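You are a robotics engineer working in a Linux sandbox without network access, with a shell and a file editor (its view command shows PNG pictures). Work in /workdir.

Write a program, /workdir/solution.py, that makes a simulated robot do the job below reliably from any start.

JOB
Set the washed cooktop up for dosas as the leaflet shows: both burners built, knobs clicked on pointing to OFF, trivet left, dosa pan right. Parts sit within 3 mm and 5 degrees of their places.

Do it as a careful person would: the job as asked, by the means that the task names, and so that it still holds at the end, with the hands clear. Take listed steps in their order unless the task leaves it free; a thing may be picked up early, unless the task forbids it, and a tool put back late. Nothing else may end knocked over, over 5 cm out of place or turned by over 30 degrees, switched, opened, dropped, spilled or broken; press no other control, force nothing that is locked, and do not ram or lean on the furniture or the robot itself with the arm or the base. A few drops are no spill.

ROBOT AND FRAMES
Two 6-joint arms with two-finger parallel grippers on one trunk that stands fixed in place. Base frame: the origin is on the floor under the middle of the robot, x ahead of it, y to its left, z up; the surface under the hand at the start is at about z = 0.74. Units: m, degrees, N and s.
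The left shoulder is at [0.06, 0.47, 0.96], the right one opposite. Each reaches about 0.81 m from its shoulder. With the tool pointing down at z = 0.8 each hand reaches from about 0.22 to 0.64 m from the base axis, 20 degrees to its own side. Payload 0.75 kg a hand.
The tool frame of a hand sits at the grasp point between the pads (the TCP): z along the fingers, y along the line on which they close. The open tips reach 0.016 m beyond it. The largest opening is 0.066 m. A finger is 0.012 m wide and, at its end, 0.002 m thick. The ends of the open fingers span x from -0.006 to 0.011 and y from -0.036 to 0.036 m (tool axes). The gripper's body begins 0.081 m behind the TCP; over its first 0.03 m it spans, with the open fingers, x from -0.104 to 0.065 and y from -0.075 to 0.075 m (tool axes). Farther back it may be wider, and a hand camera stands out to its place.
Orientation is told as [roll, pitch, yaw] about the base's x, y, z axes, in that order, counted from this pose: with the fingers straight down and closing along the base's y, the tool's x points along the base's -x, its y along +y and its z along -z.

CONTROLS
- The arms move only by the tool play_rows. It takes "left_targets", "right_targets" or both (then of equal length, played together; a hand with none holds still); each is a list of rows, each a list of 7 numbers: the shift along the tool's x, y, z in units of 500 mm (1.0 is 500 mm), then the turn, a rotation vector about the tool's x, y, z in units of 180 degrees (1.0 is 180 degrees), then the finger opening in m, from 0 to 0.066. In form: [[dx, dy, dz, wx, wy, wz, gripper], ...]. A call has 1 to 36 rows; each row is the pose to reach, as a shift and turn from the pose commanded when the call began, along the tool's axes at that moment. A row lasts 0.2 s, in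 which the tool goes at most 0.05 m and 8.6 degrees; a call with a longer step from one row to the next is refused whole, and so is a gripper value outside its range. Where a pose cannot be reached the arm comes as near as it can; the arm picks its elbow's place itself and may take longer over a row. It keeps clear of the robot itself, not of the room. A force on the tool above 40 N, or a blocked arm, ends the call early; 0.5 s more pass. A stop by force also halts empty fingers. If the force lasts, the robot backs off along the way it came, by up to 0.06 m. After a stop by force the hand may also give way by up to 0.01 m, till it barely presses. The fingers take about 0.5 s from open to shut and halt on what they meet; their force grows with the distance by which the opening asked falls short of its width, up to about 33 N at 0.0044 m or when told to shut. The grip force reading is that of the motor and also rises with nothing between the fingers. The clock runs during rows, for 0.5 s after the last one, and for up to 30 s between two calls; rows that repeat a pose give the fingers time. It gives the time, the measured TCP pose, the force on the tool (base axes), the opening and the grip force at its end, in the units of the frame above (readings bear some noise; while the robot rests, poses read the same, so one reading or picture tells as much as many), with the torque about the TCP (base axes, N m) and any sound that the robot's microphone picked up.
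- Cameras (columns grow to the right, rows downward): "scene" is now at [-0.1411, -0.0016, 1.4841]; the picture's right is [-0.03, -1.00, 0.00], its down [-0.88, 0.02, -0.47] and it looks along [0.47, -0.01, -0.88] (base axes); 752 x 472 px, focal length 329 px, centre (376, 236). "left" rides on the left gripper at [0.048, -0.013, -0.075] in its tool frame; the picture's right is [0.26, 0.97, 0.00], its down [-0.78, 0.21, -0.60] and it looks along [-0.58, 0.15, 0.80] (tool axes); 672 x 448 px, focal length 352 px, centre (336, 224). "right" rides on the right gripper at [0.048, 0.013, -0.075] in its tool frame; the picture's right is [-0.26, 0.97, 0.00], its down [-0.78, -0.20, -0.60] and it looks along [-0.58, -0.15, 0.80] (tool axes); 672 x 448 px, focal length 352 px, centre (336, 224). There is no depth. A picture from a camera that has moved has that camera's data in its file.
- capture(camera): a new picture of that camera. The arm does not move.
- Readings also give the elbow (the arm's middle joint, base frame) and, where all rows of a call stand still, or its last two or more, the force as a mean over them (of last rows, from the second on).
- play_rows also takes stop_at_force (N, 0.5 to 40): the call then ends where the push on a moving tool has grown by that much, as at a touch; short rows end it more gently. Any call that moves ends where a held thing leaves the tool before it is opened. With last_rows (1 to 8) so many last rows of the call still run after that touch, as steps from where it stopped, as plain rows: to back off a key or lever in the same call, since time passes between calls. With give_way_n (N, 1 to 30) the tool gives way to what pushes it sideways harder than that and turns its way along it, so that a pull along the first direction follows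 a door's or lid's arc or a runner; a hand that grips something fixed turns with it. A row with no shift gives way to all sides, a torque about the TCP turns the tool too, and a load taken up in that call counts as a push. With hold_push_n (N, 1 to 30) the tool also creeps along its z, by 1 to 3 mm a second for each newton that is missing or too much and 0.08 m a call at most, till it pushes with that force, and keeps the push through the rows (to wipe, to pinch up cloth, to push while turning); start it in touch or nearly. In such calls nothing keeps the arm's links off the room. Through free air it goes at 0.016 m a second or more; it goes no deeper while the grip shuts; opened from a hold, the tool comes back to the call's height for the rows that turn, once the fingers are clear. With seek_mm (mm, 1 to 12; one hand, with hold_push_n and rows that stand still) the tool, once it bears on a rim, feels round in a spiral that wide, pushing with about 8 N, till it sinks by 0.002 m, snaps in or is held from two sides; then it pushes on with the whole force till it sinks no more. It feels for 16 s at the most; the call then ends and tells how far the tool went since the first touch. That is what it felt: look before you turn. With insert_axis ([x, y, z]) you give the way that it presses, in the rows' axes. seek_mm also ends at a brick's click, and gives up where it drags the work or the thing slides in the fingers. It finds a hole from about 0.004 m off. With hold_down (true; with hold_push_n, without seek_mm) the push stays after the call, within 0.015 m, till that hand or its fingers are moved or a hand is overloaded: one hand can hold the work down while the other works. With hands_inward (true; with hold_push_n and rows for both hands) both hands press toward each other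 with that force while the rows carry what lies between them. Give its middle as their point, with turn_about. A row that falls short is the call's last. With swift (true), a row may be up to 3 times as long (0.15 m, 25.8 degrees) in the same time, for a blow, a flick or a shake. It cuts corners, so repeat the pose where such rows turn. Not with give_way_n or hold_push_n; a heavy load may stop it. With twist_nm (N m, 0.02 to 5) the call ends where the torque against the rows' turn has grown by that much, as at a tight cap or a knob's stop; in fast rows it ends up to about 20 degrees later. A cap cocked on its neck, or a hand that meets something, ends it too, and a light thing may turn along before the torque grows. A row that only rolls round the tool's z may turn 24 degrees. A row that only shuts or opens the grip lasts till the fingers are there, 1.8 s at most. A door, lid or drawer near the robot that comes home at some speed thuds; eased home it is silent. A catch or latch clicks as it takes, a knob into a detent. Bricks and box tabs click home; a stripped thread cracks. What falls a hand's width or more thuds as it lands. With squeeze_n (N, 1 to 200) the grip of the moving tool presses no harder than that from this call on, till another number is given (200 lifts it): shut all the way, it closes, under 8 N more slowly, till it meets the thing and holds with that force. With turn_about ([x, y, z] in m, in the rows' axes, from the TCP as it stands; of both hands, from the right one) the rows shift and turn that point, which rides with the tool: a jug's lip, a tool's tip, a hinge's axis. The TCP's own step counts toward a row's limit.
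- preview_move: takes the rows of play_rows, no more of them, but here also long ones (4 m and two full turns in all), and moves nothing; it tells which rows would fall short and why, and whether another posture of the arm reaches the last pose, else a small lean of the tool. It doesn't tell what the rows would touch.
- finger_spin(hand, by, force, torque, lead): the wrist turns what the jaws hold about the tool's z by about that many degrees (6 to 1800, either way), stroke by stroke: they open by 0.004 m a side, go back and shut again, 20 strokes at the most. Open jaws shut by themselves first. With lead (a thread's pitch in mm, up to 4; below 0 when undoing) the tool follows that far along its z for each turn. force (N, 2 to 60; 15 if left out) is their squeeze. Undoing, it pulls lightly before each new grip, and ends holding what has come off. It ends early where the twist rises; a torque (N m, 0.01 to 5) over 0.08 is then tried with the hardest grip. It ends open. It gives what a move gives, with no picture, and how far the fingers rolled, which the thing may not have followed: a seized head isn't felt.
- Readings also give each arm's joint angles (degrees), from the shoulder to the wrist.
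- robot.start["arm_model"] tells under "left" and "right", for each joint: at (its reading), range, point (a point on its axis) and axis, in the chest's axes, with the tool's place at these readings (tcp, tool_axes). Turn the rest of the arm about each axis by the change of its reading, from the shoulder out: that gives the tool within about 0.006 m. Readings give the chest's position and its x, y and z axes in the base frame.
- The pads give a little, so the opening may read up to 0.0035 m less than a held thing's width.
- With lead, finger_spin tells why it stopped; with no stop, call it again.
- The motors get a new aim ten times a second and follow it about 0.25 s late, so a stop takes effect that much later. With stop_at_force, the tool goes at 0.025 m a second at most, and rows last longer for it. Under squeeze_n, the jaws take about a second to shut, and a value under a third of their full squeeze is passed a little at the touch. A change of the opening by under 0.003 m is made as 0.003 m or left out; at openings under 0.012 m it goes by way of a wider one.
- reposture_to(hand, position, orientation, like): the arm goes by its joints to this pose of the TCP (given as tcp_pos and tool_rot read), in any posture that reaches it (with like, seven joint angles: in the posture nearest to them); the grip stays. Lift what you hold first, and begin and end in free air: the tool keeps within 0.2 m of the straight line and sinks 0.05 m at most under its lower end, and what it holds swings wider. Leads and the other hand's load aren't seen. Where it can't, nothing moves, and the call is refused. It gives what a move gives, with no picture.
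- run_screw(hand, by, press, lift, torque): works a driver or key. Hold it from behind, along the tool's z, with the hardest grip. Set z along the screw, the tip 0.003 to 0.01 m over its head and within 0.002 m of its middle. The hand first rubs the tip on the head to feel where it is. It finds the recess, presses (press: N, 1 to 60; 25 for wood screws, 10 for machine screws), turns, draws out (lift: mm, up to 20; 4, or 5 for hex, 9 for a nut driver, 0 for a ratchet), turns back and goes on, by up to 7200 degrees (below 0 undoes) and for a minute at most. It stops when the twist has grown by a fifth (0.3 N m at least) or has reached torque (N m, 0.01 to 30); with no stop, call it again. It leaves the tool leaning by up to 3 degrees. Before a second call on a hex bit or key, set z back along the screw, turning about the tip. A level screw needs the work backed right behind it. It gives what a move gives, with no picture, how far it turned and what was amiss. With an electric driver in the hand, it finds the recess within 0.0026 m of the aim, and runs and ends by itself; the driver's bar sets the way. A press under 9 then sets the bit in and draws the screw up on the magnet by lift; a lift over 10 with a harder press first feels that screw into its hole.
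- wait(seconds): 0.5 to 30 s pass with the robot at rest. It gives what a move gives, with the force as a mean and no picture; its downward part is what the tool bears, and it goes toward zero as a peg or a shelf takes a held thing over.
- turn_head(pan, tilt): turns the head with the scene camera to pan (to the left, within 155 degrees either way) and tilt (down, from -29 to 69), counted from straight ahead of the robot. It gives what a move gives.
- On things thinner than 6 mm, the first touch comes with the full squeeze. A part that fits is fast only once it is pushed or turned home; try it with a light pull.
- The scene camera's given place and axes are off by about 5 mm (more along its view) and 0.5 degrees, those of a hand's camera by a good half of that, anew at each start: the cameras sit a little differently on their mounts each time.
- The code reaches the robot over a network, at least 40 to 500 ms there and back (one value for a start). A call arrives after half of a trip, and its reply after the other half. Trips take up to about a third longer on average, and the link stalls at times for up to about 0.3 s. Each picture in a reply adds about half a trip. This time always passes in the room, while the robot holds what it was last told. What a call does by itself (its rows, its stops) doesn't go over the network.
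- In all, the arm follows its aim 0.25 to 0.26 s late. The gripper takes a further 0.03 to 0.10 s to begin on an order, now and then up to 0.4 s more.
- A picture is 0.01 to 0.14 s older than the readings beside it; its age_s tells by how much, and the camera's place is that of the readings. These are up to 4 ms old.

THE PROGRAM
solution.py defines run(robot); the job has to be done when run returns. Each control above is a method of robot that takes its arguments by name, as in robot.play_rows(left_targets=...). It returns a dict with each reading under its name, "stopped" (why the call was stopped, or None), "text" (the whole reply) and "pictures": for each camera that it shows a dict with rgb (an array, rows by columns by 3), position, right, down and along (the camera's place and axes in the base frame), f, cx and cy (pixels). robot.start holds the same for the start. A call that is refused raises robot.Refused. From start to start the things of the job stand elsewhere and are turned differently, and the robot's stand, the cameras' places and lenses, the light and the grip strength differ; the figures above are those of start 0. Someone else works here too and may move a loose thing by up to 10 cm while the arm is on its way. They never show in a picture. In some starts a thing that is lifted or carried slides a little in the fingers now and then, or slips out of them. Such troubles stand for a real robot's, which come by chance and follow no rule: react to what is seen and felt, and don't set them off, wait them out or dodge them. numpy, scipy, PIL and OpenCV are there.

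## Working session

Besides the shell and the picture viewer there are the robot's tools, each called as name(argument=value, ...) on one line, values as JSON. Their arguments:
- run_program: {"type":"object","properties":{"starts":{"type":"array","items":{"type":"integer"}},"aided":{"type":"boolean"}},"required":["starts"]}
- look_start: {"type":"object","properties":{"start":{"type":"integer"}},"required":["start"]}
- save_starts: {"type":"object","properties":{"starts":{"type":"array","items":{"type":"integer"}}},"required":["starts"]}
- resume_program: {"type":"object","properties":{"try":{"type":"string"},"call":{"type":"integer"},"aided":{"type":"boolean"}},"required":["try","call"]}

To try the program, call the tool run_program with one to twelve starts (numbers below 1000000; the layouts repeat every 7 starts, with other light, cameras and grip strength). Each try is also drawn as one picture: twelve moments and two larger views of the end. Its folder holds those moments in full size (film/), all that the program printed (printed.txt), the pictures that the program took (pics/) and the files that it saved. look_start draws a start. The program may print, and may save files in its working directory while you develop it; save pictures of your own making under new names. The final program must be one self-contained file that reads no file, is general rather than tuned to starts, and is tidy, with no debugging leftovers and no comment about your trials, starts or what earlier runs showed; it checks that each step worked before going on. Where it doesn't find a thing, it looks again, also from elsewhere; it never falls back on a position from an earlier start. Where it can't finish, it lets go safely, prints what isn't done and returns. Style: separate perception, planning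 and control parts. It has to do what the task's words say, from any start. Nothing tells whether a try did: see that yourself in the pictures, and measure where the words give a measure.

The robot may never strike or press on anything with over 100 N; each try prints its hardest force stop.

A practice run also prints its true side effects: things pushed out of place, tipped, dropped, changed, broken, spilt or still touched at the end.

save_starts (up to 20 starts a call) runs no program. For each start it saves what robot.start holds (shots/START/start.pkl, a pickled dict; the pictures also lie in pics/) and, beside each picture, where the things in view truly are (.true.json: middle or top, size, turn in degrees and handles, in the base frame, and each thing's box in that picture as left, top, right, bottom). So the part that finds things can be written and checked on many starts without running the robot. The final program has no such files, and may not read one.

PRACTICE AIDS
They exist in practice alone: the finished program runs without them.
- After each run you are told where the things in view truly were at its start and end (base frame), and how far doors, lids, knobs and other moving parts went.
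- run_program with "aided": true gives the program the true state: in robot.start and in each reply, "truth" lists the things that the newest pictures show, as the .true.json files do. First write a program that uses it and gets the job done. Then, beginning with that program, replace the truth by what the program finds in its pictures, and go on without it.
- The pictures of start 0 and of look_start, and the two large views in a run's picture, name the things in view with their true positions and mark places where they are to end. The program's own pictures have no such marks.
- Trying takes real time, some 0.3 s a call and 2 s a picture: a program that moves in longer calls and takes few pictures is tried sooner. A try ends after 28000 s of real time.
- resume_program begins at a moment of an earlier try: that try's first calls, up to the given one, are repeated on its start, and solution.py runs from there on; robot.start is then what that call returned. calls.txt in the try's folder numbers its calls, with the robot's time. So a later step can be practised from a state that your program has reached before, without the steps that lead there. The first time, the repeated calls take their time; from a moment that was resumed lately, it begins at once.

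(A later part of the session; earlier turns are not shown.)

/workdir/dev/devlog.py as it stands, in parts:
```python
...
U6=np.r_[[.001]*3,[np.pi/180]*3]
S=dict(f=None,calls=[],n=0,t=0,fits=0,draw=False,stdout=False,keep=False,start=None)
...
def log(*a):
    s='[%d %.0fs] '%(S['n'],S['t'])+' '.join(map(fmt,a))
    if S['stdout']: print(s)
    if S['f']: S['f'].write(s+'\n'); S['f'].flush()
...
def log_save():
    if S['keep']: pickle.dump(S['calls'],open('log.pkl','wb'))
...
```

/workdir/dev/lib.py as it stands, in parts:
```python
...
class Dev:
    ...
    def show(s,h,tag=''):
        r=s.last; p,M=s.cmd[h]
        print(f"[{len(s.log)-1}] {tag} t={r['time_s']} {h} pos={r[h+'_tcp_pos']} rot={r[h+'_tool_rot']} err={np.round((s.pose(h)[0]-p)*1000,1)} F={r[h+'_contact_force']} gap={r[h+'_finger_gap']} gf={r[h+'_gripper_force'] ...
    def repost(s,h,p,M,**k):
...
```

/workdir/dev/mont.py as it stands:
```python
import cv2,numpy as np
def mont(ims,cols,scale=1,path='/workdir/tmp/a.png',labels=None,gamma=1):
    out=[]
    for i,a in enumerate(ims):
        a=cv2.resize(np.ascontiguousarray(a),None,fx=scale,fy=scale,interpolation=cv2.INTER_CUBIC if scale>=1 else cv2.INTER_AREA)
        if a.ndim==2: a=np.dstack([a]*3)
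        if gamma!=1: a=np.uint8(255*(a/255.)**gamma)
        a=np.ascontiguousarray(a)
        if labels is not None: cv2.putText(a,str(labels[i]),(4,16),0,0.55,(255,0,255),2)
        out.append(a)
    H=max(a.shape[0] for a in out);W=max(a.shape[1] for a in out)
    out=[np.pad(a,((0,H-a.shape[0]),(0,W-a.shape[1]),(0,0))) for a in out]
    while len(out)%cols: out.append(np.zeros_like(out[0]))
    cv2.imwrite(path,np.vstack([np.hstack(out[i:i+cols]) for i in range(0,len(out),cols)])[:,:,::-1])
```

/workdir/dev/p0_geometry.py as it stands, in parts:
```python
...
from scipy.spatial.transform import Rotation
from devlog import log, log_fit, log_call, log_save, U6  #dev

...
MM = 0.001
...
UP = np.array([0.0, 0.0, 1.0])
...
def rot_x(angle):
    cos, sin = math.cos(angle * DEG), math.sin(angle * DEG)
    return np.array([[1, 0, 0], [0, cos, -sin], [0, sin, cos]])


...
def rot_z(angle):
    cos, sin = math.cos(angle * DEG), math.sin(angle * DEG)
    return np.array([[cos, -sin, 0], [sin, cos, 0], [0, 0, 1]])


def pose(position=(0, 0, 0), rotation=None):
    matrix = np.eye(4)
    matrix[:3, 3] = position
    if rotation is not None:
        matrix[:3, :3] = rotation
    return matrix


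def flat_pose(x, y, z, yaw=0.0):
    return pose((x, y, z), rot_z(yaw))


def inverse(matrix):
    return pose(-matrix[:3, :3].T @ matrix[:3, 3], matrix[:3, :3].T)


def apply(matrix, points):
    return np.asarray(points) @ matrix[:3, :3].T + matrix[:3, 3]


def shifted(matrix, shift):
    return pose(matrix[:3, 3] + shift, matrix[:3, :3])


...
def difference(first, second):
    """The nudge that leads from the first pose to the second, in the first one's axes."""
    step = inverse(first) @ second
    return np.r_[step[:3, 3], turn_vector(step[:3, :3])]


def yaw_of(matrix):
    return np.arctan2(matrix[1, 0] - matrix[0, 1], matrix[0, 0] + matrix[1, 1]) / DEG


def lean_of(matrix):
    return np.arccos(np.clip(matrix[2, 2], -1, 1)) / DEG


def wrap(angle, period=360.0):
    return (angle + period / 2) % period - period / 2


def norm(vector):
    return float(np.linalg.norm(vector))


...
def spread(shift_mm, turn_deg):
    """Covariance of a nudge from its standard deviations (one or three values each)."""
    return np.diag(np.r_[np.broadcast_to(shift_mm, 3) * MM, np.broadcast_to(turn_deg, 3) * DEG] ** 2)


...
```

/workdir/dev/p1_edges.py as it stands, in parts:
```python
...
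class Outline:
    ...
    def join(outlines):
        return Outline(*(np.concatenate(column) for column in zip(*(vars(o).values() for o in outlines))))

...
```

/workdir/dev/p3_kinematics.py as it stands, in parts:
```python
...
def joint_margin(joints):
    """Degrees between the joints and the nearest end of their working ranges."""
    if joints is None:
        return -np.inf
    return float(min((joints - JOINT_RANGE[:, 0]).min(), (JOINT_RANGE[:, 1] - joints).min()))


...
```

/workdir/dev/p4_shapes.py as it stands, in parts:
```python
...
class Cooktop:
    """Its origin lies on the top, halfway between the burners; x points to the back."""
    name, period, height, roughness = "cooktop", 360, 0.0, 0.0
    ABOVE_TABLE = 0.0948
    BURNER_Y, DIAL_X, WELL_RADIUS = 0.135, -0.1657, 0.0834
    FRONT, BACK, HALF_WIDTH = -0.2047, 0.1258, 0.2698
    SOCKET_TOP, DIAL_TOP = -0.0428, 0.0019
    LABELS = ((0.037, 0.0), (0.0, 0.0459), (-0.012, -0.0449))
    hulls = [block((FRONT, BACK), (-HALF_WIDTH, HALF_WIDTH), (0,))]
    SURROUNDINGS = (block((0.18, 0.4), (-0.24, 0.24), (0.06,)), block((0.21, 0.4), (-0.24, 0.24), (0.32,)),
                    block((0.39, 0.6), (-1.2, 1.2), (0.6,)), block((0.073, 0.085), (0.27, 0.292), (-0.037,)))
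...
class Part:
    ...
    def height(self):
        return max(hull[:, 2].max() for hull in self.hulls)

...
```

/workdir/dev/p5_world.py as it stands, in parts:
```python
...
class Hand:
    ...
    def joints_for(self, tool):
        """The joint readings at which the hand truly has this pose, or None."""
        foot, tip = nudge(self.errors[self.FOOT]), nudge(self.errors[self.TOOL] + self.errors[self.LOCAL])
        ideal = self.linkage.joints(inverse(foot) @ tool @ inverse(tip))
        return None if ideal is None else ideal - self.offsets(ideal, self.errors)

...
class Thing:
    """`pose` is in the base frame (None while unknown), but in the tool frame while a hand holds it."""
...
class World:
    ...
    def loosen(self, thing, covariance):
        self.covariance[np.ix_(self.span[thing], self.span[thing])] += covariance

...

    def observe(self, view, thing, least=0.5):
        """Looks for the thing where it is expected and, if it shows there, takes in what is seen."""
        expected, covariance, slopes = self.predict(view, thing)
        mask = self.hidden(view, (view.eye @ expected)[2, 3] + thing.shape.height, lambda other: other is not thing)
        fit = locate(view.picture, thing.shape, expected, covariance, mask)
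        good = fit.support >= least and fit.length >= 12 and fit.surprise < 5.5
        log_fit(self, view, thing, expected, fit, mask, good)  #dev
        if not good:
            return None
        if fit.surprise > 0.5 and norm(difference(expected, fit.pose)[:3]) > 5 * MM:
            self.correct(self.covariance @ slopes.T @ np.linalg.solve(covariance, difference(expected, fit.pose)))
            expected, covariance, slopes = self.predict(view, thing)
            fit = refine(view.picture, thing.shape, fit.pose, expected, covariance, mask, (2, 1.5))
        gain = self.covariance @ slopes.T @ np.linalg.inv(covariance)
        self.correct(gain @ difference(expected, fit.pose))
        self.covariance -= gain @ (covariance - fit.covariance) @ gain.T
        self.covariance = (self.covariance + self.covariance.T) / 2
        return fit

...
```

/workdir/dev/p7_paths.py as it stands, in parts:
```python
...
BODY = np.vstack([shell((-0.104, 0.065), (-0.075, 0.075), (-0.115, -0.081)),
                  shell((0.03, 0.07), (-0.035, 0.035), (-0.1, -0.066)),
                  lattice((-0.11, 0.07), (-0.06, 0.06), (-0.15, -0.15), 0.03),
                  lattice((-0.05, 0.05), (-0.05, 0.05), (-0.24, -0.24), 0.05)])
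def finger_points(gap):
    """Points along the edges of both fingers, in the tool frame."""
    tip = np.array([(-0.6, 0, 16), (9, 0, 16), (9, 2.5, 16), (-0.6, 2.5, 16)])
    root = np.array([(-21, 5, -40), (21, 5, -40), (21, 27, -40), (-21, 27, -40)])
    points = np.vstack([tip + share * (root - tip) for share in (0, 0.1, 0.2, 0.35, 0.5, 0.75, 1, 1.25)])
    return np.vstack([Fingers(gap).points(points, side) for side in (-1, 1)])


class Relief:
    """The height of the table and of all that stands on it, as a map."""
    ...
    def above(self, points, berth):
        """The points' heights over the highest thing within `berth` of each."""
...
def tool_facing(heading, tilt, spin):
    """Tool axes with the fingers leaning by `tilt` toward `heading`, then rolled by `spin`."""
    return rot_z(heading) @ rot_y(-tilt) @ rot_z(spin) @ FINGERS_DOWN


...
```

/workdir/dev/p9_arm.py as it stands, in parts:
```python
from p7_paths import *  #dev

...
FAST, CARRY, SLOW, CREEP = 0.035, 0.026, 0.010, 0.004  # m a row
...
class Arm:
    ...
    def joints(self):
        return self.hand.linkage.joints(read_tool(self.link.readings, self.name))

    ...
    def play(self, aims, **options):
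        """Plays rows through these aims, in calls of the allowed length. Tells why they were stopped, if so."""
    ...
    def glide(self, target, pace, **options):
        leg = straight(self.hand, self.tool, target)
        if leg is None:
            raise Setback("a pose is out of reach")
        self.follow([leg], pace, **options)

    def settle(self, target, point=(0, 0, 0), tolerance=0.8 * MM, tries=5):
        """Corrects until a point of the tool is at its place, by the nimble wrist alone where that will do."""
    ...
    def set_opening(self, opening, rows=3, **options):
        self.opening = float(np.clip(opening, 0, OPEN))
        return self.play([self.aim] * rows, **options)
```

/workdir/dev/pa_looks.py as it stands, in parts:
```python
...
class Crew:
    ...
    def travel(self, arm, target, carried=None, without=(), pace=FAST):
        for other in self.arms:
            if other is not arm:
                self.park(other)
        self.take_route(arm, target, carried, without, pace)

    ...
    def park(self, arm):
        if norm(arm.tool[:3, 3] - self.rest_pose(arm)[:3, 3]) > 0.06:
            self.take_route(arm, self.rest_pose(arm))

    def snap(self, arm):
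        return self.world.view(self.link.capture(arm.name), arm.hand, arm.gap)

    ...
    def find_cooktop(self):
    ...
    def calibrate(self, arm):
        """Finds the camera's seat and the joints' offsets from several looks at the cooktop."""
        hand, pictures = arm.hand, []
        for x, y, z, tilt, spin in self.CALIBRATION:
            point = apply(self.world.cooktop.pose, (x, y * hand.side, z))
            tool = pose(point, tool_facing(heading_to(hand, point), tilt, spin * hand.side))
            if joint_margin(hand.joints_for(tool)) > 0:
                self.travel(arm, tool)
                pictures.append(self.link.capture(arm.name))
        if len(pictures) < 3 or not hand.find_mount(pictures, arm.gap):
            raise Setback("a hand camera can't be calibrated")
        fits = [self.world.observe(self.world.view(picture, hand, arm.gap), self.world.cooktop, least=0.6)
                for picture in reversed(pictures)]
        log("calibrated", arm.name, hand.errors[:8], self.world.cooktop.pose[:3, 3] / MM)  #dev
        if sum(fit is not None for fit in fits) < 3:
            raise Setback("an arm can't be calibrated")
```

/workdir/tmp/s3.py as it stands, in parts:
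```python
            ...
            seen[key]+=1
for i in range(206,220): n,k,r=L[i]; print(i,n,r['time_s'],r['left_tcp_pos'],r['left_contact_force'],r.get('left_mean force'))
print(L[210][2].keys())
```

```bash
cd /workdir/dev; cat > p8_grips.py <<'EOF'
from p7_paths import *  #dev

# ======================================================================================
# Planning 2: which hand takes a part, how, and where it puts it.
# ======================================================================================

FINGERTIP, HALF_TIP = np.array([0.0042, 0.0, 0.016]), 0.0048
NEAR, FAR = 0.04, 0.12  # how far the hand stands back from a grip to look at the part


@dataclass
class Grip:
    """The tool's pose in a part's frame, the gap at which it holds, and the opening to come and go with."""
    tool: np.ndarray
    width: float
    opening: float
    cost: float

    def stance(self, part_pose, back=0.0):
        return part_pose @ self.tool @ pose((0, 0, -back))

    def turned(self, angle):
        return replace(self, tool=flat_pose(0, 0, 0, angle) @ self.tool)


def grips(point, heading, width, opening, tilts, lean=0.0, depth=0.0, cost=0.0):
    """Grips across `heading`, tilted about the closing line and leaning along it; lengths in mm.
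    The fingertips go `depth` past the point or, with no depth, down to its height."""
    found = []
    for tilt in tilts:
        for spin in (0, 180):
            axes = rot_z(heading) @ rot_x(lean) @ tool_facing(0, tilt, spin)
            tip = np.multiply(point, MM) + (depth * MM * axes[:, 2] if depth else HALF_TIP * abs(axes[2, 0]) * UP)
            found.append(Grip(pose(tip - axes @ FINGERTIP, axes), width * MM, opening * MM, cost + (tilt / 25) ** 2))
    return found


GRIPS = {
    Cup: grips((0, 0, 55), 0, 57.4, 66, range(0, 41, 5), depth=10),
    Crown: grips((0, 0, 0.5), 0, 56.8, 66, range(0, 36, 5)),
    Knob: grips((0, 0, 20.5), 0, 11.4, 24, range(-24, 25, 8)),
    Tray: grips((68, 0, 2.5), 90, 43, 56, range(-25, 26, 5), lean=-6),
    Support: grips((72, 0, 26), 0, 2.2, 18, range(-35, 36, 7), depth=10),
    Trivet: [grip for point, heading in (((48.2, -7, 0.5), 90), ((-48.4, -6, 0.5), 90), ((0, 42.7, 0.5), 0),
                                         ((0, -42.8, 0.5), 0))
             for grip in grips(point, heading, 17, 29, range(-24, 25, 8))],
    Pan: [grip.turned(angle) for angle in range(30, 151, 10)
          for grip in grips((117, 0, 15.5), 90, 3, 18, (-15, 0, 15), lean=45, depth=10)],
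}


def room(relief, tool, opening):
    """How near the gripper comes to anything, but for its fingertips to what lies under them."""
    body, fingers = apply(tool, BODY), apply(tool, finger_points(opening))
    for berth in (0.0175, 0.0125, 0.0075, 0.005, 0.0025):
        if relief.above(body, berth).min() > berth and relief.above(fingers, berth).min() > -0.008:
            return berth
    return 0.0


def posture_cost(joints):
    """Prefers postures far from the joints' ends and with a bent elbow, which is the steadier."""
    margin = joint_margin(joints)
    return np.inf if margin < 1 else (max(12 - margin, 0) / 6) ** 2 + (max(58 - joints[2], 0) / 14) ** 2


def stance_cost(hand, relief, grip, part_pose):
    """How awkward it is to take or leave a part with this grip; infinite where it can't be done."""
    tool = grip.stance(part_pose)
    cost = posture_cost(hand.joints_for(tool))
    if np.isfinite(cost):
        cost = (cost + posture_cost(hand.joints_for(shifted(tool, 0.05 * UP)))) / 2
    if not np.isfinite(cost) or joint_margin(hand.joints_for(grip.stance(part_pose, NEAR))) < 0:
        return np.inf
    least = min(room(relief, grip.stance(part_pose, back), grip.opening) for back in (0, NEAR / 2, NEAR))
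    return cost + (0.01 / least) ** 2 if least else np.inf


@dataclass
class Move:
    hand: Hand
    grip: Grip
    goal: np.ndarray
    cost: float


class Stances:
    """For a part's pose: the cheapest of its like turns for each hand and grip, as (cost, turn)."""

    def __init__(self, relief, shape, part_pose):
        self.relief, self.shape, self.pose, self.known = relief, shape, part_pose, {}

    def best(self, hand, index):
        if (hand, index) not in self.known:
            grip = GRIPS[type(self.shape)][index]
            self.known[hand, index] = min((stance_cost(hand, self.relief, grip.turned(angle), self.pose), angle)
                                          for angle in range(0, 360, self.shape.period or 15))
        return self.known[hand, index]


def best_move(hands, source, target):
    """The cheapest way to bring a part from one pose to another with a single grip."""
    best = Move(None, None, None, np.inf)
    for hand in hands:
        if max(norm(end.pose[:3, 3] - hand.linkage.shoulder) for end in (source, target)) > 0.85:
            continue
        for index, grip in enumerate(GRIPS[type(source.shape)]):
            leaving, last_turn = target.best(hand, index)
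            if grip.cost + leaving < best.cost:
                taking, first_turn = source.best(hand, index)
                if grip.cost + leaving + taking < best.cost:
                    goal = target.pose @ flat_pose(0, 0, 0, last_turn - first_turn)
                    best = Move(hand, grip.turned(first_turn), goal, grip.cost + leaving + taking)
    return best


def plan_move(world, part, goal, stopovers, detour=6.0):
    """The next move toward the goal: straight there, or to a stopover for another grip or the other hand."""
    relief, hands = Relief(world, [part]), world.hands.values()
    source, target = (Stances(relief, part.shape, end) for end in (part.pose, goal))
    best = best_move(hands, source, target)
    for stopover in stopovers if best.cost > detour + 4 else ():
        middle = Stances(relief, part.shape, stopover)
        first = best_move(hands, source, middle)
        if first.cost + detour < best.cost:
            cost = first.cost + detour + best_move(hands, middle, target).cost
            best = replace(first, cost=cost) if cost < best.cost else best
    return best if np.isfinite(best.cost) else None
EOF
sed -i 's/^from p7_paths import \*  #dev/from p8_grips import *  #dev/' p9_arm.py
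cat > ../tmp/pl1.py <<'EOF'
import sys,time,pickle,json; sys.path.insert(0,'/workdir/dev')
from p8_grips import *
from multiprocessing import Pool
K={'burner cup':Cup,'washed drip tray':Tray,'brass burner crown':Crown,'washed pan support':Support,'washed trivet':Trivet,'washed dosa pan':Pan,'cooktop knob':Knob}
SE={Cup:(0,-.076,0),Tray:(0,-.009,0),Crown:(0,-.011,0),Knob:(-.1657,.002,0),Support:(0,0,45),Trivet:(0,.0308,-90),Pan:(0,.0308,-65)}
def load(s):
    W0,_,_=pickle.load(open('/workdir/runs/013_start%d/data.pkl'%s,'rb')); T=[t for t in json.load(open('/workdir/shots/%d/pics/000_scene.true.json'%s))['things'] if t['name'] in K]
    W0.parts=[Thing(K[t['name']](),flat_pose(*t['centre'][:2],W0.table_height,t['yaw']+(90 if 'knob' in t['name'] else 0))) for t in T]
    return W0
def desc(m,part,W):
    a=m.grip.stance(part.pose); b=m.grip.stance(m.goal); R=Relief(W,[part])
    return '%s c%.1f tilt%.0f %s rm%.0f | %s rm%.0f'%(m.hand.name[0],m.cost,180-lean_of(a),m.hand.joints_for(a)[2:].round().astype(int),room(R,a,m.grip.opening)*1000,m.hand.joints_for(b)[2:].round().astype(int),room(R,b,m.grip.opening)*1000)
def one(s):
    W=load(s); out=[]; done=set()
    for kind,side in [(Cup,1),(Cup,-1),(Tray,1),(Tray,-1),(Crown,1),(Crown,-1),(Knob,1),(Knob,-1),(Support,-1),(Support,1),(Trivet,1),(Pan,-1)]:
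        part=max((p for p in W.parts if type(p.shape) is kind and p not in done),key=lambda p:p.pose[1,3]*side); done.add(part)
        x,z,yaw=SE[kind]; goal=W.cooktop.pose@flat_pose(x,.135*side,z,yaw)
        for k in range(3):
            t=time.time(); st=[W.cooktop.pose@flat_pose(-.148,0,0,y) for y in range(0,part.shape.period or 1,max(15,part.shape.period//12))]
            m=plan_move(W,part,goal,st)
            out.append('%d %-7s %2d '%(s,kind.__name__,side)+(desc(m,part,W) if m else 'NONE')+' %.1fs'%(time.time()-t))
            if m is None: break
            part.pose=m.goal
            if norm(m.goal[:3,3]-goal[:3,3])<.001: break
        part.pose=goal
    return out
if __name__=='__main__':
    R=Pool(2).map(one,[int(a) for a in sys.argv[1:]])
    print('\n'.join(l for r in R for l in r))
EOF
cd /workdir; python3 -c "
import sys; sys.path.insert(0,'dev')
from p8_grips import *
np.set_printoptions(precision=3,suppress=True)
print(GRIPS[Tray][10].tool); print(GRIPS[Pan][2].turned(-30).tool)
"; python3 tmp/pl1.py 0 1 2
```

```text
[[-0.    -0.995  0.105  0.066]
 [-1.     0.    -0.     0.004]
 [ 0.    -0.105 -0.995  0.018]
 [ 0.     0.     0.     1.   ]]
[[-0.    -0.707 -0.707  0.121]
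 [-1.     0.     0.     0.004]
 [ 0.     0.707 -0.707  0.02 ]
 [ 0.     0.     0.     1.   ]]
0 Cup      1 l c2.9 tilt25 [ 99 -32  37  66] rm18 | [46 -4 54  6] rm12 0.1s
0 Cup     -1 r c1.0 tilt15 [ 73 -17  63  91] rm18 | [58  0 59 -1] rm18 0.2s
0 Tray     1 l c1.7 tilt26 [125  22  53  38] rm18 | [ 58  18  56 147] rm18 0.2s
0 Tray    -1 r c0.8 tilt8 [130   9  24  98] rm18 | [  57   -7   80 -120] rm18 0.3s
0 Crown    1 l c7.6 tilt25 [ 69  28  52 -79] rm8 | [48 -4 56  6] rm5 0.1s
0 Crown   -1 r c5.3 tilt20 [101 -30  43  97] rm12 | [ 62 -13  57  39] rm5 0.3s
0 Knob     1 l c1.0 tilt0 [ 95  -1  53 -56] rm12 | [  64   -1   78 -135] rm18 0.0s
0 Knob    -1 r c4.4 tilt8 [125  12  32 124] rm5 | [79  5 77 35] rm18 0.0s
0 Support -1 l c7.6 tilt14 [ 92  16  46 111] rm18 | [ 64   6  65 149] rm18 0.2s
0 Support -1 r c0.7 tilt0 [72  0 73 38] rm18 | [ 62   0  78 -18] rm18 0.0s
0 Support  1 l c1.0 tilt14 [ 95  -9  64 153] rm18 | [ 60   2  65 -14] rm18 0.0s
0 Trivet   1 r c9.8 tilt8 [142   1  16  -1] rm12 | [72 -8 70 84] rm18 0.3s
0 Trivet   1 l c1.8 tilt24 [  63  -12   53 -153] rm18 | [  55  -17   63 -139] rm18 0.0s
0 Pan     -1 r c0.7 tilt45 [101  79  39 148] rm18 | [ 63 -47  78  14] rm18 0.1s
1 Cup      1 l c2.5 tilt25 [102 -33  37  79] rm18 | [50 -2 51  9] rm12 0.2s
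1 Cup     -1 r c0.9 tilt10 [  71  -10   57 -114] rm18 | [  56   -6   64 -143] rm18 0.3s
1 Tray     1 l c1.6 tilt21 [127  22  46  45] rm18 | [ 53  17  61 152] rm18 0.2s
1 Tray    -1 r c0.7 tilt8 [132  16  25  52] rm18 | [  62   -8   74 -116] rm18 0.3s
1 Crown    1 l c9.1 tilt20 [ 57  24  67 -97] rm8 | [ 40   5  64 -11] rm5 0.2s
1 Crown   -1 r c5.3 tilt20 [100 -31  36  89] rm12 | [ 66 -14  52  43] rm5 0.3s
1 Knob     1 l c2.1 tilt0 [101   2  48 105] rm8 | [64  2 76 46] rm18 0.0s
1 Knob    -1 NONE 0.1s
1 Support -1 l c7.5 tilt7 [ 84   8  50 134] rm18 | [ 57   5  72 154] rm18 0.2s
1 Support -1 r c0.7 tilt0 [ 67  -1  72 -58] rm18 | [ 66  -1  72 -14] rm18 0.1s
1 Support  1 l c1.0 tilt14 [ 119   12   49 -154] rm18 | [ 63   5  62 -12] rm18 0.0s
1 Trivet   1 r c10.7 tilt24 [ 143   67   24 -131] rm8 | [87  5 36 -8] rm18 0.3s
1 Trivet   1 l c1.6 tilt24 [  66  -11   49 -151] rm18 | [  59  -15   59 -136] rm18 0.0s
1 Pan     -1 r c0.7 tilt45 [113  87  37 138] rm18 | [ 82 -52  62  19] rm18 0.1s
2 Cup      1 l c4.1 tilt30 [111 -46  21  64] rm18 | [51 -2 44 -2] rm8 0.1s
2 Cup     -1 r c3.0 tilt25 [ 65 -27  47  59] rm18 | [46 -5 49  2] rm12 0.1s
2 Tray     1 l c1.9 tilt26 [122  19  53  36] rm18 | [ 53  18  59 141] rm18 0.1s
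2 Tray    -1 r c1.7 tilt26 [132  51  28  39] rm18 | [  57  -25   54 -140] rm18 0.1s
2 Crown    1 l c6.4 tilt30 [  64   29   71 -118] rm18 | [52 -2 46 -2] rm5 0.1s
2 Crown   -1 r c5.8 tilt30 [ 82 -40  56 115] rm18 | [57 -5 40  3] rm5 0.2s
2 Knob     1 l c0.7 tilt0 [ 98  -2  49 -56] rm18 | [  64   -2   76 -143] rm18 0.0s
2 Knob    -1 r c0.7 tilt0 [104  -4  43 128] rm18 | [65 -4 72 41] rm18 0.0s
2 Support -1 l c8.1 tilt14 [54 13 69 89] rm18 | [  62  -12   65 -139] rm18 0.1s
2 Support -1 r c1.0 tilt14 [ 66   4  59 -34] rm18 | [ 59   0  61 -18] rm18 0.0s
2 Support  1 l c1.3 tilt14 [ 98 -11  60 -29] rm18 | [ 58   3  65 158] rm18 0.0s
2 Trivet   1 r c11.0 tilt16 [ 126   15   39 -143] rm18 | [ 47  12  74 -77] rm18 0.2s
2 Trivet   1 l c2.7 tilt24 [ 55   8  54 154] rm12 | [  51  -16   61 -146] rm18 0.0s
2 Pan     -1 r c0.7 tilt45 [111  84  33 138] rm18 | [ 73 -55  55   3] rm18 0.1s
```

```bash
cd /workdir/dev; python3 - <<'EOF'
import re
s=open('p5_world.py').read()
s=s.replace("def observe(self, view, thing, least=0.5):","def observe(self, view, thing, strictness=1.0):")
s=s.replace("good = fit.support >= least and fit.length","good = fit.support >= strictness * thing.shape.least_support and fit.length")
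open('p5_world.py','w').write(s)
s=open('p4_shapes.py').read()
s=s.replace('name, period, height, roughness = "cooktop", 360, 0.0, 0.0','name, period, height, roughness, least_support = "cooktop", 360, 0.0, 0.0, 0.5')
open('p4_shapes.py','w').write(s)
s=open('pa_looks.py').read()
s=s.replace("least=0.6","1.2")
open('pa_looks.py','w').write(s)
EOF
cat > pb_hands.py <<'EOF'
from pa_looks import *  #dev

# ======================================================================================
# Control 3: taking a part and putting it down.
# ======================================================================================

HOVER = {Cup: 0.045, Tray: 0.018, Crown: 0.016, Knob: 0.022, Support: 0.018, Trivet: 0.012, Pan: 0.014}
WEIGHT = {Cup: 1.0, Tray: 0.5, Crown: 1.0, Knob: 0.2, Support: 1.5, Trivet: 1.5, Pan: 4.0}


class Handler(Crew):
    def look_at(self, arm, things):
        view = self.snap(arm)
        return [self.world.observe(view, thing) for thing in things]

    def take(self, arm, part, grip):
        world = self.world
        arm.opening = OPEN
        for back in (FAR, 0.08):
            if joint_margin(arm.hand.joints_for(grip.stance(part.pose, back))) > 0:
                self.travel(arm, grip.stance(part.pose, back))
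                self.look_at(arm, [part])
                arm.opening = grip.opening
                arm.glide(grip.stance(part.pose, NEAR), CARRY)
                break
        else:
            arm.opening = grip.opening
            self.travel(arm, grip.stance(part.pose, NEAR))
        self.look_at(arm, [part])
        log_truth(self, part, "before")  #dev
        arm.settle(grip.stance(part.pose, NEAR), tolerance=1.5 * MM)
        arm.glide(shifted(grip.stance(part.pose), -1.5 * MM * UP), SLOW, free=False)
        log("at grip", difference(grip.stance(part.pose), arm.tool) / U6, "dz", (arm.tool - grip.stance(part.pose))[2, 3] / MM)  #dev
        self.look_at(arm, [part])
        arm.set_opening(0, rows=4)
        log("gap", arm.gap / MM, self.link.readings[arm.name + "_gripper_force"])  #dev
        log_truth(self, part, "closed")  #dev
        world.put(part, inverse(arm.tool) @ part.pose, spread(2, (3, 3, 3 if part.shape.period else 0.1)), arm.hand)
        self.look_at(arm, [part])
        arm.load = WEIGHT[type(part.shape)]
        arm.glide(shifted(arm.tool, 0.03 * UP), SLOW)
        world.loosen(part, spread(1, (3, 3, 1 if part.shape.period else 0)))
        self.look_at(arm, [part])
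        log("gap", arm.gap / MM, "in hand", difference(inverse(grip.tool), part.pose) / U6)  #dev
        log_truth(self, part, "lifted")  #dev

    def put(self, arm, part, goal, grip):
        world, kind = self.world, type(part.shape)

        def stance(height):
            return shifted(goal, height * UP) @ inverse(part.pose)

        self.travel(arm, stance(HOVER[kind] + 0.02), carried=part, pace=CARRY)
        world.loosen(part, spread(0.5, (1, 1, 1 if part.shape.period else 0)))
        seat = inverse(world.cooktop.pose) @ goal
        self.look_at(arm, [world.cooktop, part])
        goal = world.cooktop.pose @ seat
        arm.glide(stance(HOVER[kind]), SLOW)
        self.look_at(arm, [world.cooktop, part])
        goal = world.cooktop.pose @ seat
        arm.settle(stance(HOVER[kind]), part.pose[:3, 3])
        log_truth(self, part, "hover")  #dev
        arm.glide(stance(-2 * MM), SLOW if kind is Cup else CREEP, free=False)
        log("down", difference(goal, arm.tool @ part.pose) / U6, self.link.readings[arm.name + "_contact_force"])  #dev
        self.look_at(arm, [world.cooktop, part])
        log_truth(self, part, "down")  #dev
        if kind is Knob:
            for depth in (8, 14, 20, 26):
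                arm.play([shifted(arm.aim, -0.006 * UP)] * 3)
                log("press", difference(goal, arm.tool @ part.pose) / U6, self.link.readings[arm.name + "_contact_force"])  #dev
                self.look_at(arm, [part])
                log_truth(self, part, "press")  #dev
            arm.glide(arm.tool, CREEP, free=False)
            arm.play([shifted(arm.aim, 0.0 * UP)] * 3)
        world.put(part, arm.tool @ part.pose, spread(2, (2, 2, 3 if part.shape.period else 0.1)))
        arm.load = 0.0
        arm.set_opening(grip.opening, rows=4)
        arm.glide(arm.tool @ pose((0, 0, -NEAR)), SLOW)
        self.look_at(arm, [world.cooktop, part])
        log("left at", difference(world.cooktop.pose @ seat, part.pose) / U6)  #dev
        log_truth(self, part, "left")  #dev
EOF
cat >> devlog.py <<'EOF'
NAMES={'Cup':'burner cup','Tray':'washed drip tray','Crown':'brass burner crown','Support':'washed pan support','Trivet':'washed trivet','Pan':'washed dosa pan','Knob':'cooktop knob'}
def log_truth(crew,part,label):
    if 'truth' not in S: return
    from p0_geometry import apply,yaw_of,lean_of,wrap
    P=part.pose
    if part.holder is not None: P=[a for a in crew.arms if a.hand is part.holder][0].tool@P
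    kind=type(part.shape).__name__; c=apply(P,(0,0,part.shape.height/2))
    T=[t for t in S['truth'] if t['name']==NAMES[kind]]
    if not T: return log('TRUTH',label,'not in view')
    t=min(T,key=lambda t:np.linalg.norm(c-t['centre'])); yaw=t['yaw']+(90 if kind=='Knob' else 0)
    log('TRUTH',label,kind,np.array(t['centre'])*1000,'z',np.array(t['foot_top_z'])*1000,'yaw',yaw,'tilt',t['tilt'],'| est-true',(c-t['centre'])*1000,'dyaw',wrap(yaw_of(P)-yaw,part.shape.period) if part.shape.period else 0,'lean',lean_of(P))
EOF
sed -i 's/^from devlog import log, log_fit, log_call, log_save, U6  #dev/from devlog import log, log_fit, log_call, log_save, log_truth, U6  #dev/' p0_geometry.py
cat > exp.py <<'EOF'
from pb_hands import *
import devlog,pickle,traceback,json
K={'burner cup':Cup,'washed drip tray':Tray,'brass burner crown':Crown,'washed pan support':Support,'washed trivet':Trivet,'washed dosa pan':Pan,'cooktop knob':Knob}
SE={Cup:(0,-.076,0),Tray:(0,-.009,0),Crown:(0,-.011,0),Knob:(-.1657,.002,0),Support:(0,0,45),Trivet:(0,.0308,-90),Pan:(0,.0308,-65)}
def setup(robot):
    c=Handler(robot,[K[n]() for n in ['burner cup','washed drip tray','brass burner crown','washed pan support']*2+['washed trivet','washed dosa pan','cooktop knob','cooktop knob']]); W=c.world
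    c.find_cooktop()
    T=[t for t in devlog.S['truth'] if t['name'] in K]
    for s in range(7):
        T0=[t for t in json.load(open('/workdir/shots/%d/pics/000_scene.true.json'%s))['things'] if t['name'] in K]
        if all(min(norm(np.subtract(t['centre'],u['centre'])) for u in T0)<.003 for t in T): T=T0; break
    for a in c.arms: c.calibrate(a)
    for p in W.parts:
        t=[t for t in T if K[t['name']] is type(p.shape)][0]; T.remove(t)
        W.put(p,flat_pose(*t['centre'][:2],W.table_height,t['yaw']+(90 if 'knob' in t['name'] else 0)),spread((3,3,.7),(.3,.3,2 if p.shape.period else .1)))
    return c
def go(robot,steps):
    c=setup(robot); W=c.world; done=set()
    log('cooktop',W.cooktop.pose[:3,3]/MM,yaw_of(W.cooktop.pose))
    for kind,side in steps:
        part=max((p for p in W.parts if type(p.shape) is kind and p not in done),key=lambda p:p.pose[1,3]*side); done.add(part)
        x,z,yaw=SE[kind]
        for k in range(3):
            goal=W.cooktop.pose@flat_pose(x,.135*side,z,yaw)
            st=[W.cooktop.pose@flat_pose(-.148,0,0,y) for y in range(0,part.shape.period or 1,max(15,part.shape.period//12))]
            m=plan_move(W,part,goal,st); arm=[a for a in c.arms if a.hand is m.hand][0]
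            log('=====',kind.__name__,side,m.hand.name,'tilt',180-lean_of(m.grip.tool),'goal',m.goal[:3,3]/MM,yaw_of(m.goal))
            c.take(arm,part,m.grip); c.put(arm,part,m.goal,m.grip)
            if norm(m.goal[:3,3]-goal[:3,3])<.001: break
    for a in c.arms: c.park(a)
def main(robot,steps):
    devlog.S.update(f=open('log.txt','w'),keep=True,draw=True)
    try: go(robot,steps)
    except Exception: print(traceback.format_exc()[-300:]); log(traceback.format_exc())
    log_save()
EOF
cat > ../solution.py <<'EOF'
import sys; sys.path.insert(0,'/workdir/dev')
from exp import *
def run(robot):
    main(robot,[(Cup,1),(Cup,-1),(Tray,1),(Tray,-1)])
EOF
```

```text
(no output)
```

run_program(starts=[0], aided=true)

```text
start 0: the program ran to its end; ended at 187 s after 87 calls; force stops 0; side effects: none; picture: runs/016_start0/film.png
truly, at the start (base frame, m): burner cup middle [0.351, 0.064, 0.777], turned -77.0 degrees; washed drip tray middle [0.29, 0.222, 0.747], turned -92.0 degrees; brass burner crown middle [0.352, -0.121, 0.748], turned -120.0 degrees; washed pan support middle [0.586, 0.337, 0.755], turned -59.0 degrees; burner cup middle [0.34, -0.023, 0.776], turned -108.0 degrees; washed drip tray middle [0.32, -0.55, 0.747], turned -99.0 degrees; brass burner crown middle [0.257, -0.075, 0.748], turned -92.0 degrees; washed pan support middle [0.412, 0.473, 0.755], turned -39.0 degrees; washed trivet middle [0.291, -0.299, 0.745], turned -61.0 degrees; washed dosa pan middle [0.672, -0.513, 0.753], turned 2.0 degrees; cooktop knob middle [0.249, 0.061, 0.756], turned -30.0 degrees; cooktop knob middle [0.232, -0.158, 0.756], turned -165.0 degrees
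truly, at the end (base frame, m): burner cup middle [0.585, 0.085, 0.8], turned -107.0 degrees; washed drip tray middle [0.302, 0.217, 0.747], turned -91.0 degrees; brass burner crown middle [0.352, -0.121, 0.748], turned -120.0 degrees; washed pan support middle [0.586, 0.337, 0.755], turned -59.0 degrees; burner cup middle [0.585, -0.185, 0.8], turned -60.0 degrees; washed drip tray middle [0.32, -0.55, 0.747], turned -99.0 degrees; brass burner crown middle [0.257, -0.075, 0.748], turned -92.0 degrees; washed pan support middle [0.412, 0.473, 0.755], turned -39.0 degrees; washed trivet middle [0.291, -0.299, 0.745], turned -61.0 degrees; washed dosa pan middle [0.672, -0.513, 0.753], turned 2.0 degrees; cooktop knob middle [0.249, 0.061, 0.756], turned -30.0 degrees; cooktop knob middle [0.232, -0.158, 0.756], turned -165.0 degrees
, line 123, in glide
    self.follow([leg], pace, **options)
    ~~~~~~~~~~~^^^^^^^^^^^^^^^^^^^^^^^^
  File "/workdir/dev/p9_arm.py", line 112, in follow
    raise Setback(stopped)
p9_arm.Setback: stopped in row 6 (left hand): the held thing left the tool; the commanded pose is now the measured one
```

```bash
cd /workdir/runs/016_start0; grep -v "short\|fit .* cooktop" log.txt | sed -n '5,200p' | cut -c1-210 | head -90
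```

```text
[29 66s] cooktop [593.07 -51.89 836.7 ] -0.0278
[29 66s] ===== Cup 1 left tilt 25 goal [593.13  83.11 760.7 ] -105
[32 78s]   fit left burner cup  OK sup 0.714 len 261 sur 2.44 [ 3.35  8.54  0.09  0.38 -0.1   0.  ] sd [0.13 0.22 0.27 0.13 0.12 0.35]
[34 81s]   fit left burner cup  OK sup 0.664 len 323 sur 0.92 [ 0.19  0.23  0.04 -0.1   0.    0.04] sd [0.08 0.11 0.09 0.08 0.08 0.34]
[34 81s] TRUTH before Cup [351.  64. 777.] z [740. 813.] yaw -77 tilt 0 | est-true [ 4.85 -0.55  1.05] dyaw 0 lean 0.274
[34 81s]   settle [-0.81 -0.08 -0.34  0.06  0.02  0.56]
[35 85s] at grip [ 2.14 -1.37  2.03  0.12  0.13 -0.26] dz -2.75
[36 85s]   fit left burner cup  OK sup 0.594 len 318 sur 0.804 [0.04 0.28 0.05 0.05 0.03 0.03] sd [0.05 0.08 0.05 0.06 0.06 0.34]
[37 87s] gap 56.2 32.4
[37 87s] TRUTH closed Cup [351.  63. 777.] z [740. 813.] yaw -79 tilt 0 | est-true [4.86 0.46 1.04] dyaw 0 lean 0.305
[38 87s]   fit left burner cup held OK sup 0.575 len 276 sur 0.557 [ 0.98 -0.47  0.18 -0.3   0.05 -0.  ] sd [0.06 0.08 0.06 0.08 0.07 0.11]
[40 90s]   fit left burner cup held OK sup 0.469 len 276 sur 0.748 [ 0.05 -0.31  0.67  0.56 -0.17 -0.  ] sd [0.06 0.07 0.1  0.08 0.07 0.11]
[40 90s] gap 56.2 in hand [ 0.17  0.84  3.54  0.44  0.   -0.09]
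[40 90s] TRUTH lifted Cup [351.  65. 805.] z [768. 841.] yaw -78 tilt 1 | est-true [ 4.08 -1.1   1.94] dyaw 0 lean 0.665
[42 96s]   fit left burner cup held BAD sup 0.275 len 277 sur 1.35 [-0.45 -0.04 -0.53 -0.29  0.35  0.  ] sd [0.15 0.21 0.08 0.13 0.13 0.11]
[44 99s]   fit left burner cup held BAD sup 0.366 len 277 sur 1.18 [-0.15 -0.15 -0.58 -0.38  0.12  0.  ] sd [0.12 0.25 0.09 0.11 0.11 0.11]
[44 99s]   settle [ 0.06  1.34 -5.07  0.47  0.18 -0.09]
[45 102s]   settle [-0.66  1.36  0.16  0.27  0.19 -0.17]
[46 104s]   settle [ 1.04  0.22  2.44 -0.   -0.23 -0.16]
[47 105s]   settle [-2.02  1.1   0.44  0.21  0.46 -0.05]
[48 107s]   settle [ 1.4  -0.08  1.57 -0.11 -0.4  -0.16]
[49 109s]   settle gave up [ 0.62  0.27  0.05 -0.06 -0.31 -0.15]
[49 109s] TRUTH hover Cup [590.  85. 839.] z [802. 876.] yaw -107 tilt 0 | est-true [ 3.92 -1.53  2.95] dyaw 0 lean 0.324
[50 112s] down [ 1.45 -1.51  6.8   0.    0.03 -0.33] [-7.1, 5.2, 7.1]
[51 112s]   fit left burner cup held BAD sup 0.2 len 278 sur 1.07 [ 0.01  0.18  0.1  -0.93  0.37 -0.  ] sd [0.13 0.21 0.14 0.13 0.12 0.11]
[51 112s] TRUTH down Cup [586.  84. 801.] z [763. 840.] yaw -107 tilt 3 | est-true [ 5.58 -1.89  2.75] dyaw 0 lean 0.0341
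[54 117s]   fit left burner cup  BAD sup 0.371 len 310 sur 0.951 [ 0.26 -1.69 -0.53  0.48 -1.29  0.01] sd [0.27 0.38 0.17 0.27 0.22 0.27]
[54 117s] left at [ 1.53 -1.66  6.87 -0.01  0.03 -0.34]
[54 117s] TRUTH left Cup [585.  85. 800.] z [764. 837.] yaw -107 tilt 0 | est-true [ 6.58 -2.89  3.75] dyaw 0 lean 0.0341
[54 117s] ===== Cup -1 right tilt 15 goal [ 590.07 -186.29  760.63] -60
[57 130s]   fit right burner cup  OK sup 0.721 len 267 sur 1.79 [-0.35  5.7   1.19  0.1   0.14 -0.03] sd [0.19 0.16 0.29 0.12 0.17 0.32]
[59 133s]   fit right burner cup  OK sup 0.631 len 306 sur 0.809 [-0.4   0.12 -0.09  0.04 -0.05 -0.05] sd [0.11 0.09 0.12 0.08 0.1  0.32]
[59 133s] TRUTH before Cup [340. -23. 776.] z [740. 813.] yaw -108 tilt 0 | est-true [ 3.58 -0.83  2.38] dyaw 0 lean 0.117
[59 133s]   settle [-0.82  0.42  0.34  0.09  0.1   0.24]
[60 136s] at grip [ 0.61 -0.34  1.05 -0.14  0.04  0.08] dz -1.17
[61 136s]   fit right burner cup  OK sup 0.601 len 296 sur 1.33 [ 0.33  0.25 -0.26 -0.03 -0.04  0.01] sd [0.08 0.07 0.06 0.07 0.07 0.31]
[62 138s] gap 56.9 32.9
[62 138s] TRUTH closed Cup [340. -23. 776.] z [740. 813.] yaw -108 tilt 0 | est-true [ 3.69 -1.05  2.4 ] dyaw 0 lean 0.0875
[63 138s]   fit right burner cup held OK sup 0.632 len 260 sur 0.104 [ 0.11  0.14  0.08 -0.1   0.02  0.  ] sd [0.09 0.09 0.06 0.08 0.09 0.11]
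[65 141s]   fit right burner cup held OK sup 0.653 len 259 sur 0.184 [-0.14 -0.11  0.05 -0.05  0.03  0.  ] sd [0.09 0.1  0.06 0.08 0.09 0.11]
[65 141s] gap 56.9 in hand [ 0.19  0.61  0.98 -0.13 -0.15  0.05]
[65 141s] TRUTH lifted Cup [341. -24. 804.] z [768. 841.] yaw -108 tilt 0 | est-true [ 3.12 -0.78  2.45] dyaw 0 lean 0.0893
[67 148s]   fit right burner cup held OK sup 0.573 len 259 sur 0.465 [ 0.1  -0.23  0.03 -0.05 -0.07 -0.  ] sd [0.12 0.17 0.08 0.09 0.1  0.11]
[69 151s]   fit right burner cup held BAD sup 0.339 len 259 sur 0.942 [-0.06 -0.11  0.16  0.02 -0.   -0.  ] sd [0.14 0.15 0.09 0.1  0.11 0.11]
[69 151s]   settle [-2.75  0.18 -1.12 -0.03  0.54  0.16]
[70 153s]   settle [ 0.14 -0.84 -0.47 -0.26 -0.04 -0.05]
[71 155s]   settle [-0.61  0.13 -0.17  0.    0.1  -0.18]
[71 155s] TRUTH hover Cup [ 586. -185.  840.] z [803. 876.] yaw -60 tilt 0 | est-true [ 3.88 -1.05  1.83] dyaw 0 lean 0.097
[72 158s] down [-0.92  0.13  5.31  0.11  0.04  0.12] [-4.0, -1.6, 6.2]
[73 158s]   fit right burner cup held BAD sup 0.346 len 258 sur 1.06 [-0.06  0.02  0.19 -0.06  0.   -0.  ] sd [0.14 0.15 0.09 0.1  0.11 0.11]
[73 158s] TRUTH down Cup [ 586. -185.  801.] z [764. 837.] yaw -60 tilt 0 | est-true [ 4.01 -0.36  1.36] dyaw 0 lean 0.121
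[76 164s]   fit right burner cup  BAD sup 0.302 len 307 sur 0.462 [-0.4  -1.11  0.37 -0.02  0.03 -0.03] sd [0.84 0.44 0.19 0.33 0.67 0.26]
[76 164s] left at [-0.93  0.12  5.36  0.11  0.04  0.13]
[76 164s] TRUTH left Cup [ 585. -185.  800.] z [764. 837.] yaw -60 tilt 0 | est-true [ 5.01 -0.36  2.36] dyaw 0 lean 0.121
[76 164s] ===== Tray 1 left tilt 25.7 goal [588.8   84.21 827.24] -0.00181
[79 174s]   fit left drip tray  OK sup 0.555 len 336 sur 1.26 [-0.93  3.92 -0.3   0.1  -0.15 -0.05] sd [0.06 0.09 0.19 0.29 0.28 0.31]
[81 177s]   fit left drip tray  OK sup 0.563 len 208 sur 0.595 [-0.08  0.32 -0.06  0.04 -0.03  0.02] sd [0.1  0.14 0.29 0.26 0.27 0.31]
[81 177s] TRUTH before Tray [290. 222. 747.] z [740. 754.] yaw -92 tilt 0 | est-true [2.81 0.86 1.74] dyaw 0 lean 0.145
[81 177s]   settle [-1.28  0.96 -0.18  0.06  0.25 -0.02]
[82 179s]   settle [ 0.36 -0.11 -0.6  -0.11 -0.19  0.06]
[83 182s] at grip [-0.91 -1.05 -1.77  0.25 -0.05  0.22] dz 1.11
[84 182s]   fit left drip tray  OK sup 0.637 len 212 sur 1.06 [-0.24 -0.11  0.36  0.11 -0.04  0.03] sd [0.1  0.15 0.27 0.19 0.25 0.31]
[85 184s] gap 42.5 33
[85 184s] TRUTH closed Tray [290. 221. 747.] z [740. 755.] yaw -92 tilt 0 | est-true [2.8  1.85 1.76] dyaw 0 lean 0.196
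[86 184s]   fit left drip tray held OK sup 0.666 len 141 sur 1.82 [ 1.29  2.58  1.64 -2.1  -0.96  0.  ] sd [0.41 0.34 1.03 0.31 1.34 0.11]
[87 187s] STOP play_rows stopped in row 6 (left hand): the held thing left the tool; the commanded pose is now the measured one
[87 187s] Traceback (most recent call last):
  File "/workdir/dev/exp.py", line 33, in main
    try: go(robot,steps)
         ~~^^^^^^^^^^^^^
  File "/workdir/dev/exp.py", line 28, in go
    c.take(arm,part,m.grip); c.put(arm,part,m.goal,m.grip)
    ~~~~~~^^^^^^^^^^^^^^^^^
  File "/workdir/dev/pb_hands.py", line 41, in take
    arm.glide(shifted(arm.tool, 0.03 * UP), SLOW)
    ~~~~~~~~~^^^^^^^^^^^^^^^^^^^^^^^^^^^^^^^^^^^^
  File "/workdir/dev/p9_arm.py", line 123, in glide
    self.follow([leg], pace, **options)
    ~~~~~~~~~~~^^^^^^^^^^^^^^^^^^^^^^^^
  File "/workdir/dev/p9_arm.py", line 112, in follow
    raise Setback(stopped)
p9_arm.Setback: stopped in row 6 (left hand): the held thing left the tool; the commanded pose is now the measured one
```

```bash
cd /workdir; cat > dev/sh.py <<'EOF'
import sys,glob,cv2; sys.path.insert(0,'/workdir/dev')
from mont import mont
d=sys.argv[1]; cols=int(sys.argv[2]); sc=float(sys.argv[3]); F=[f for p in sys.argv[4:] for f in sorted(glob.glob(glob.glob('/workdir/runs/'+d+'*')[0]+'/'+p))]
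mont([cv2.imread(f)[:,:,::-1] for f in F],cols,sc,labels=[f.split('/')[-1][:30] for f in F])
EOF
python3 dev/sh.py 016 3 0.6 'fits/040*cup*' 'fits/044*cup*' 'fits/051*cup*' 'fits/054*cup*' 'fits/073*cup*' 'fits/076*cup*' 'fits/081*' 'fits/084*' 'fits/086*'
```

```text
(no output)
```

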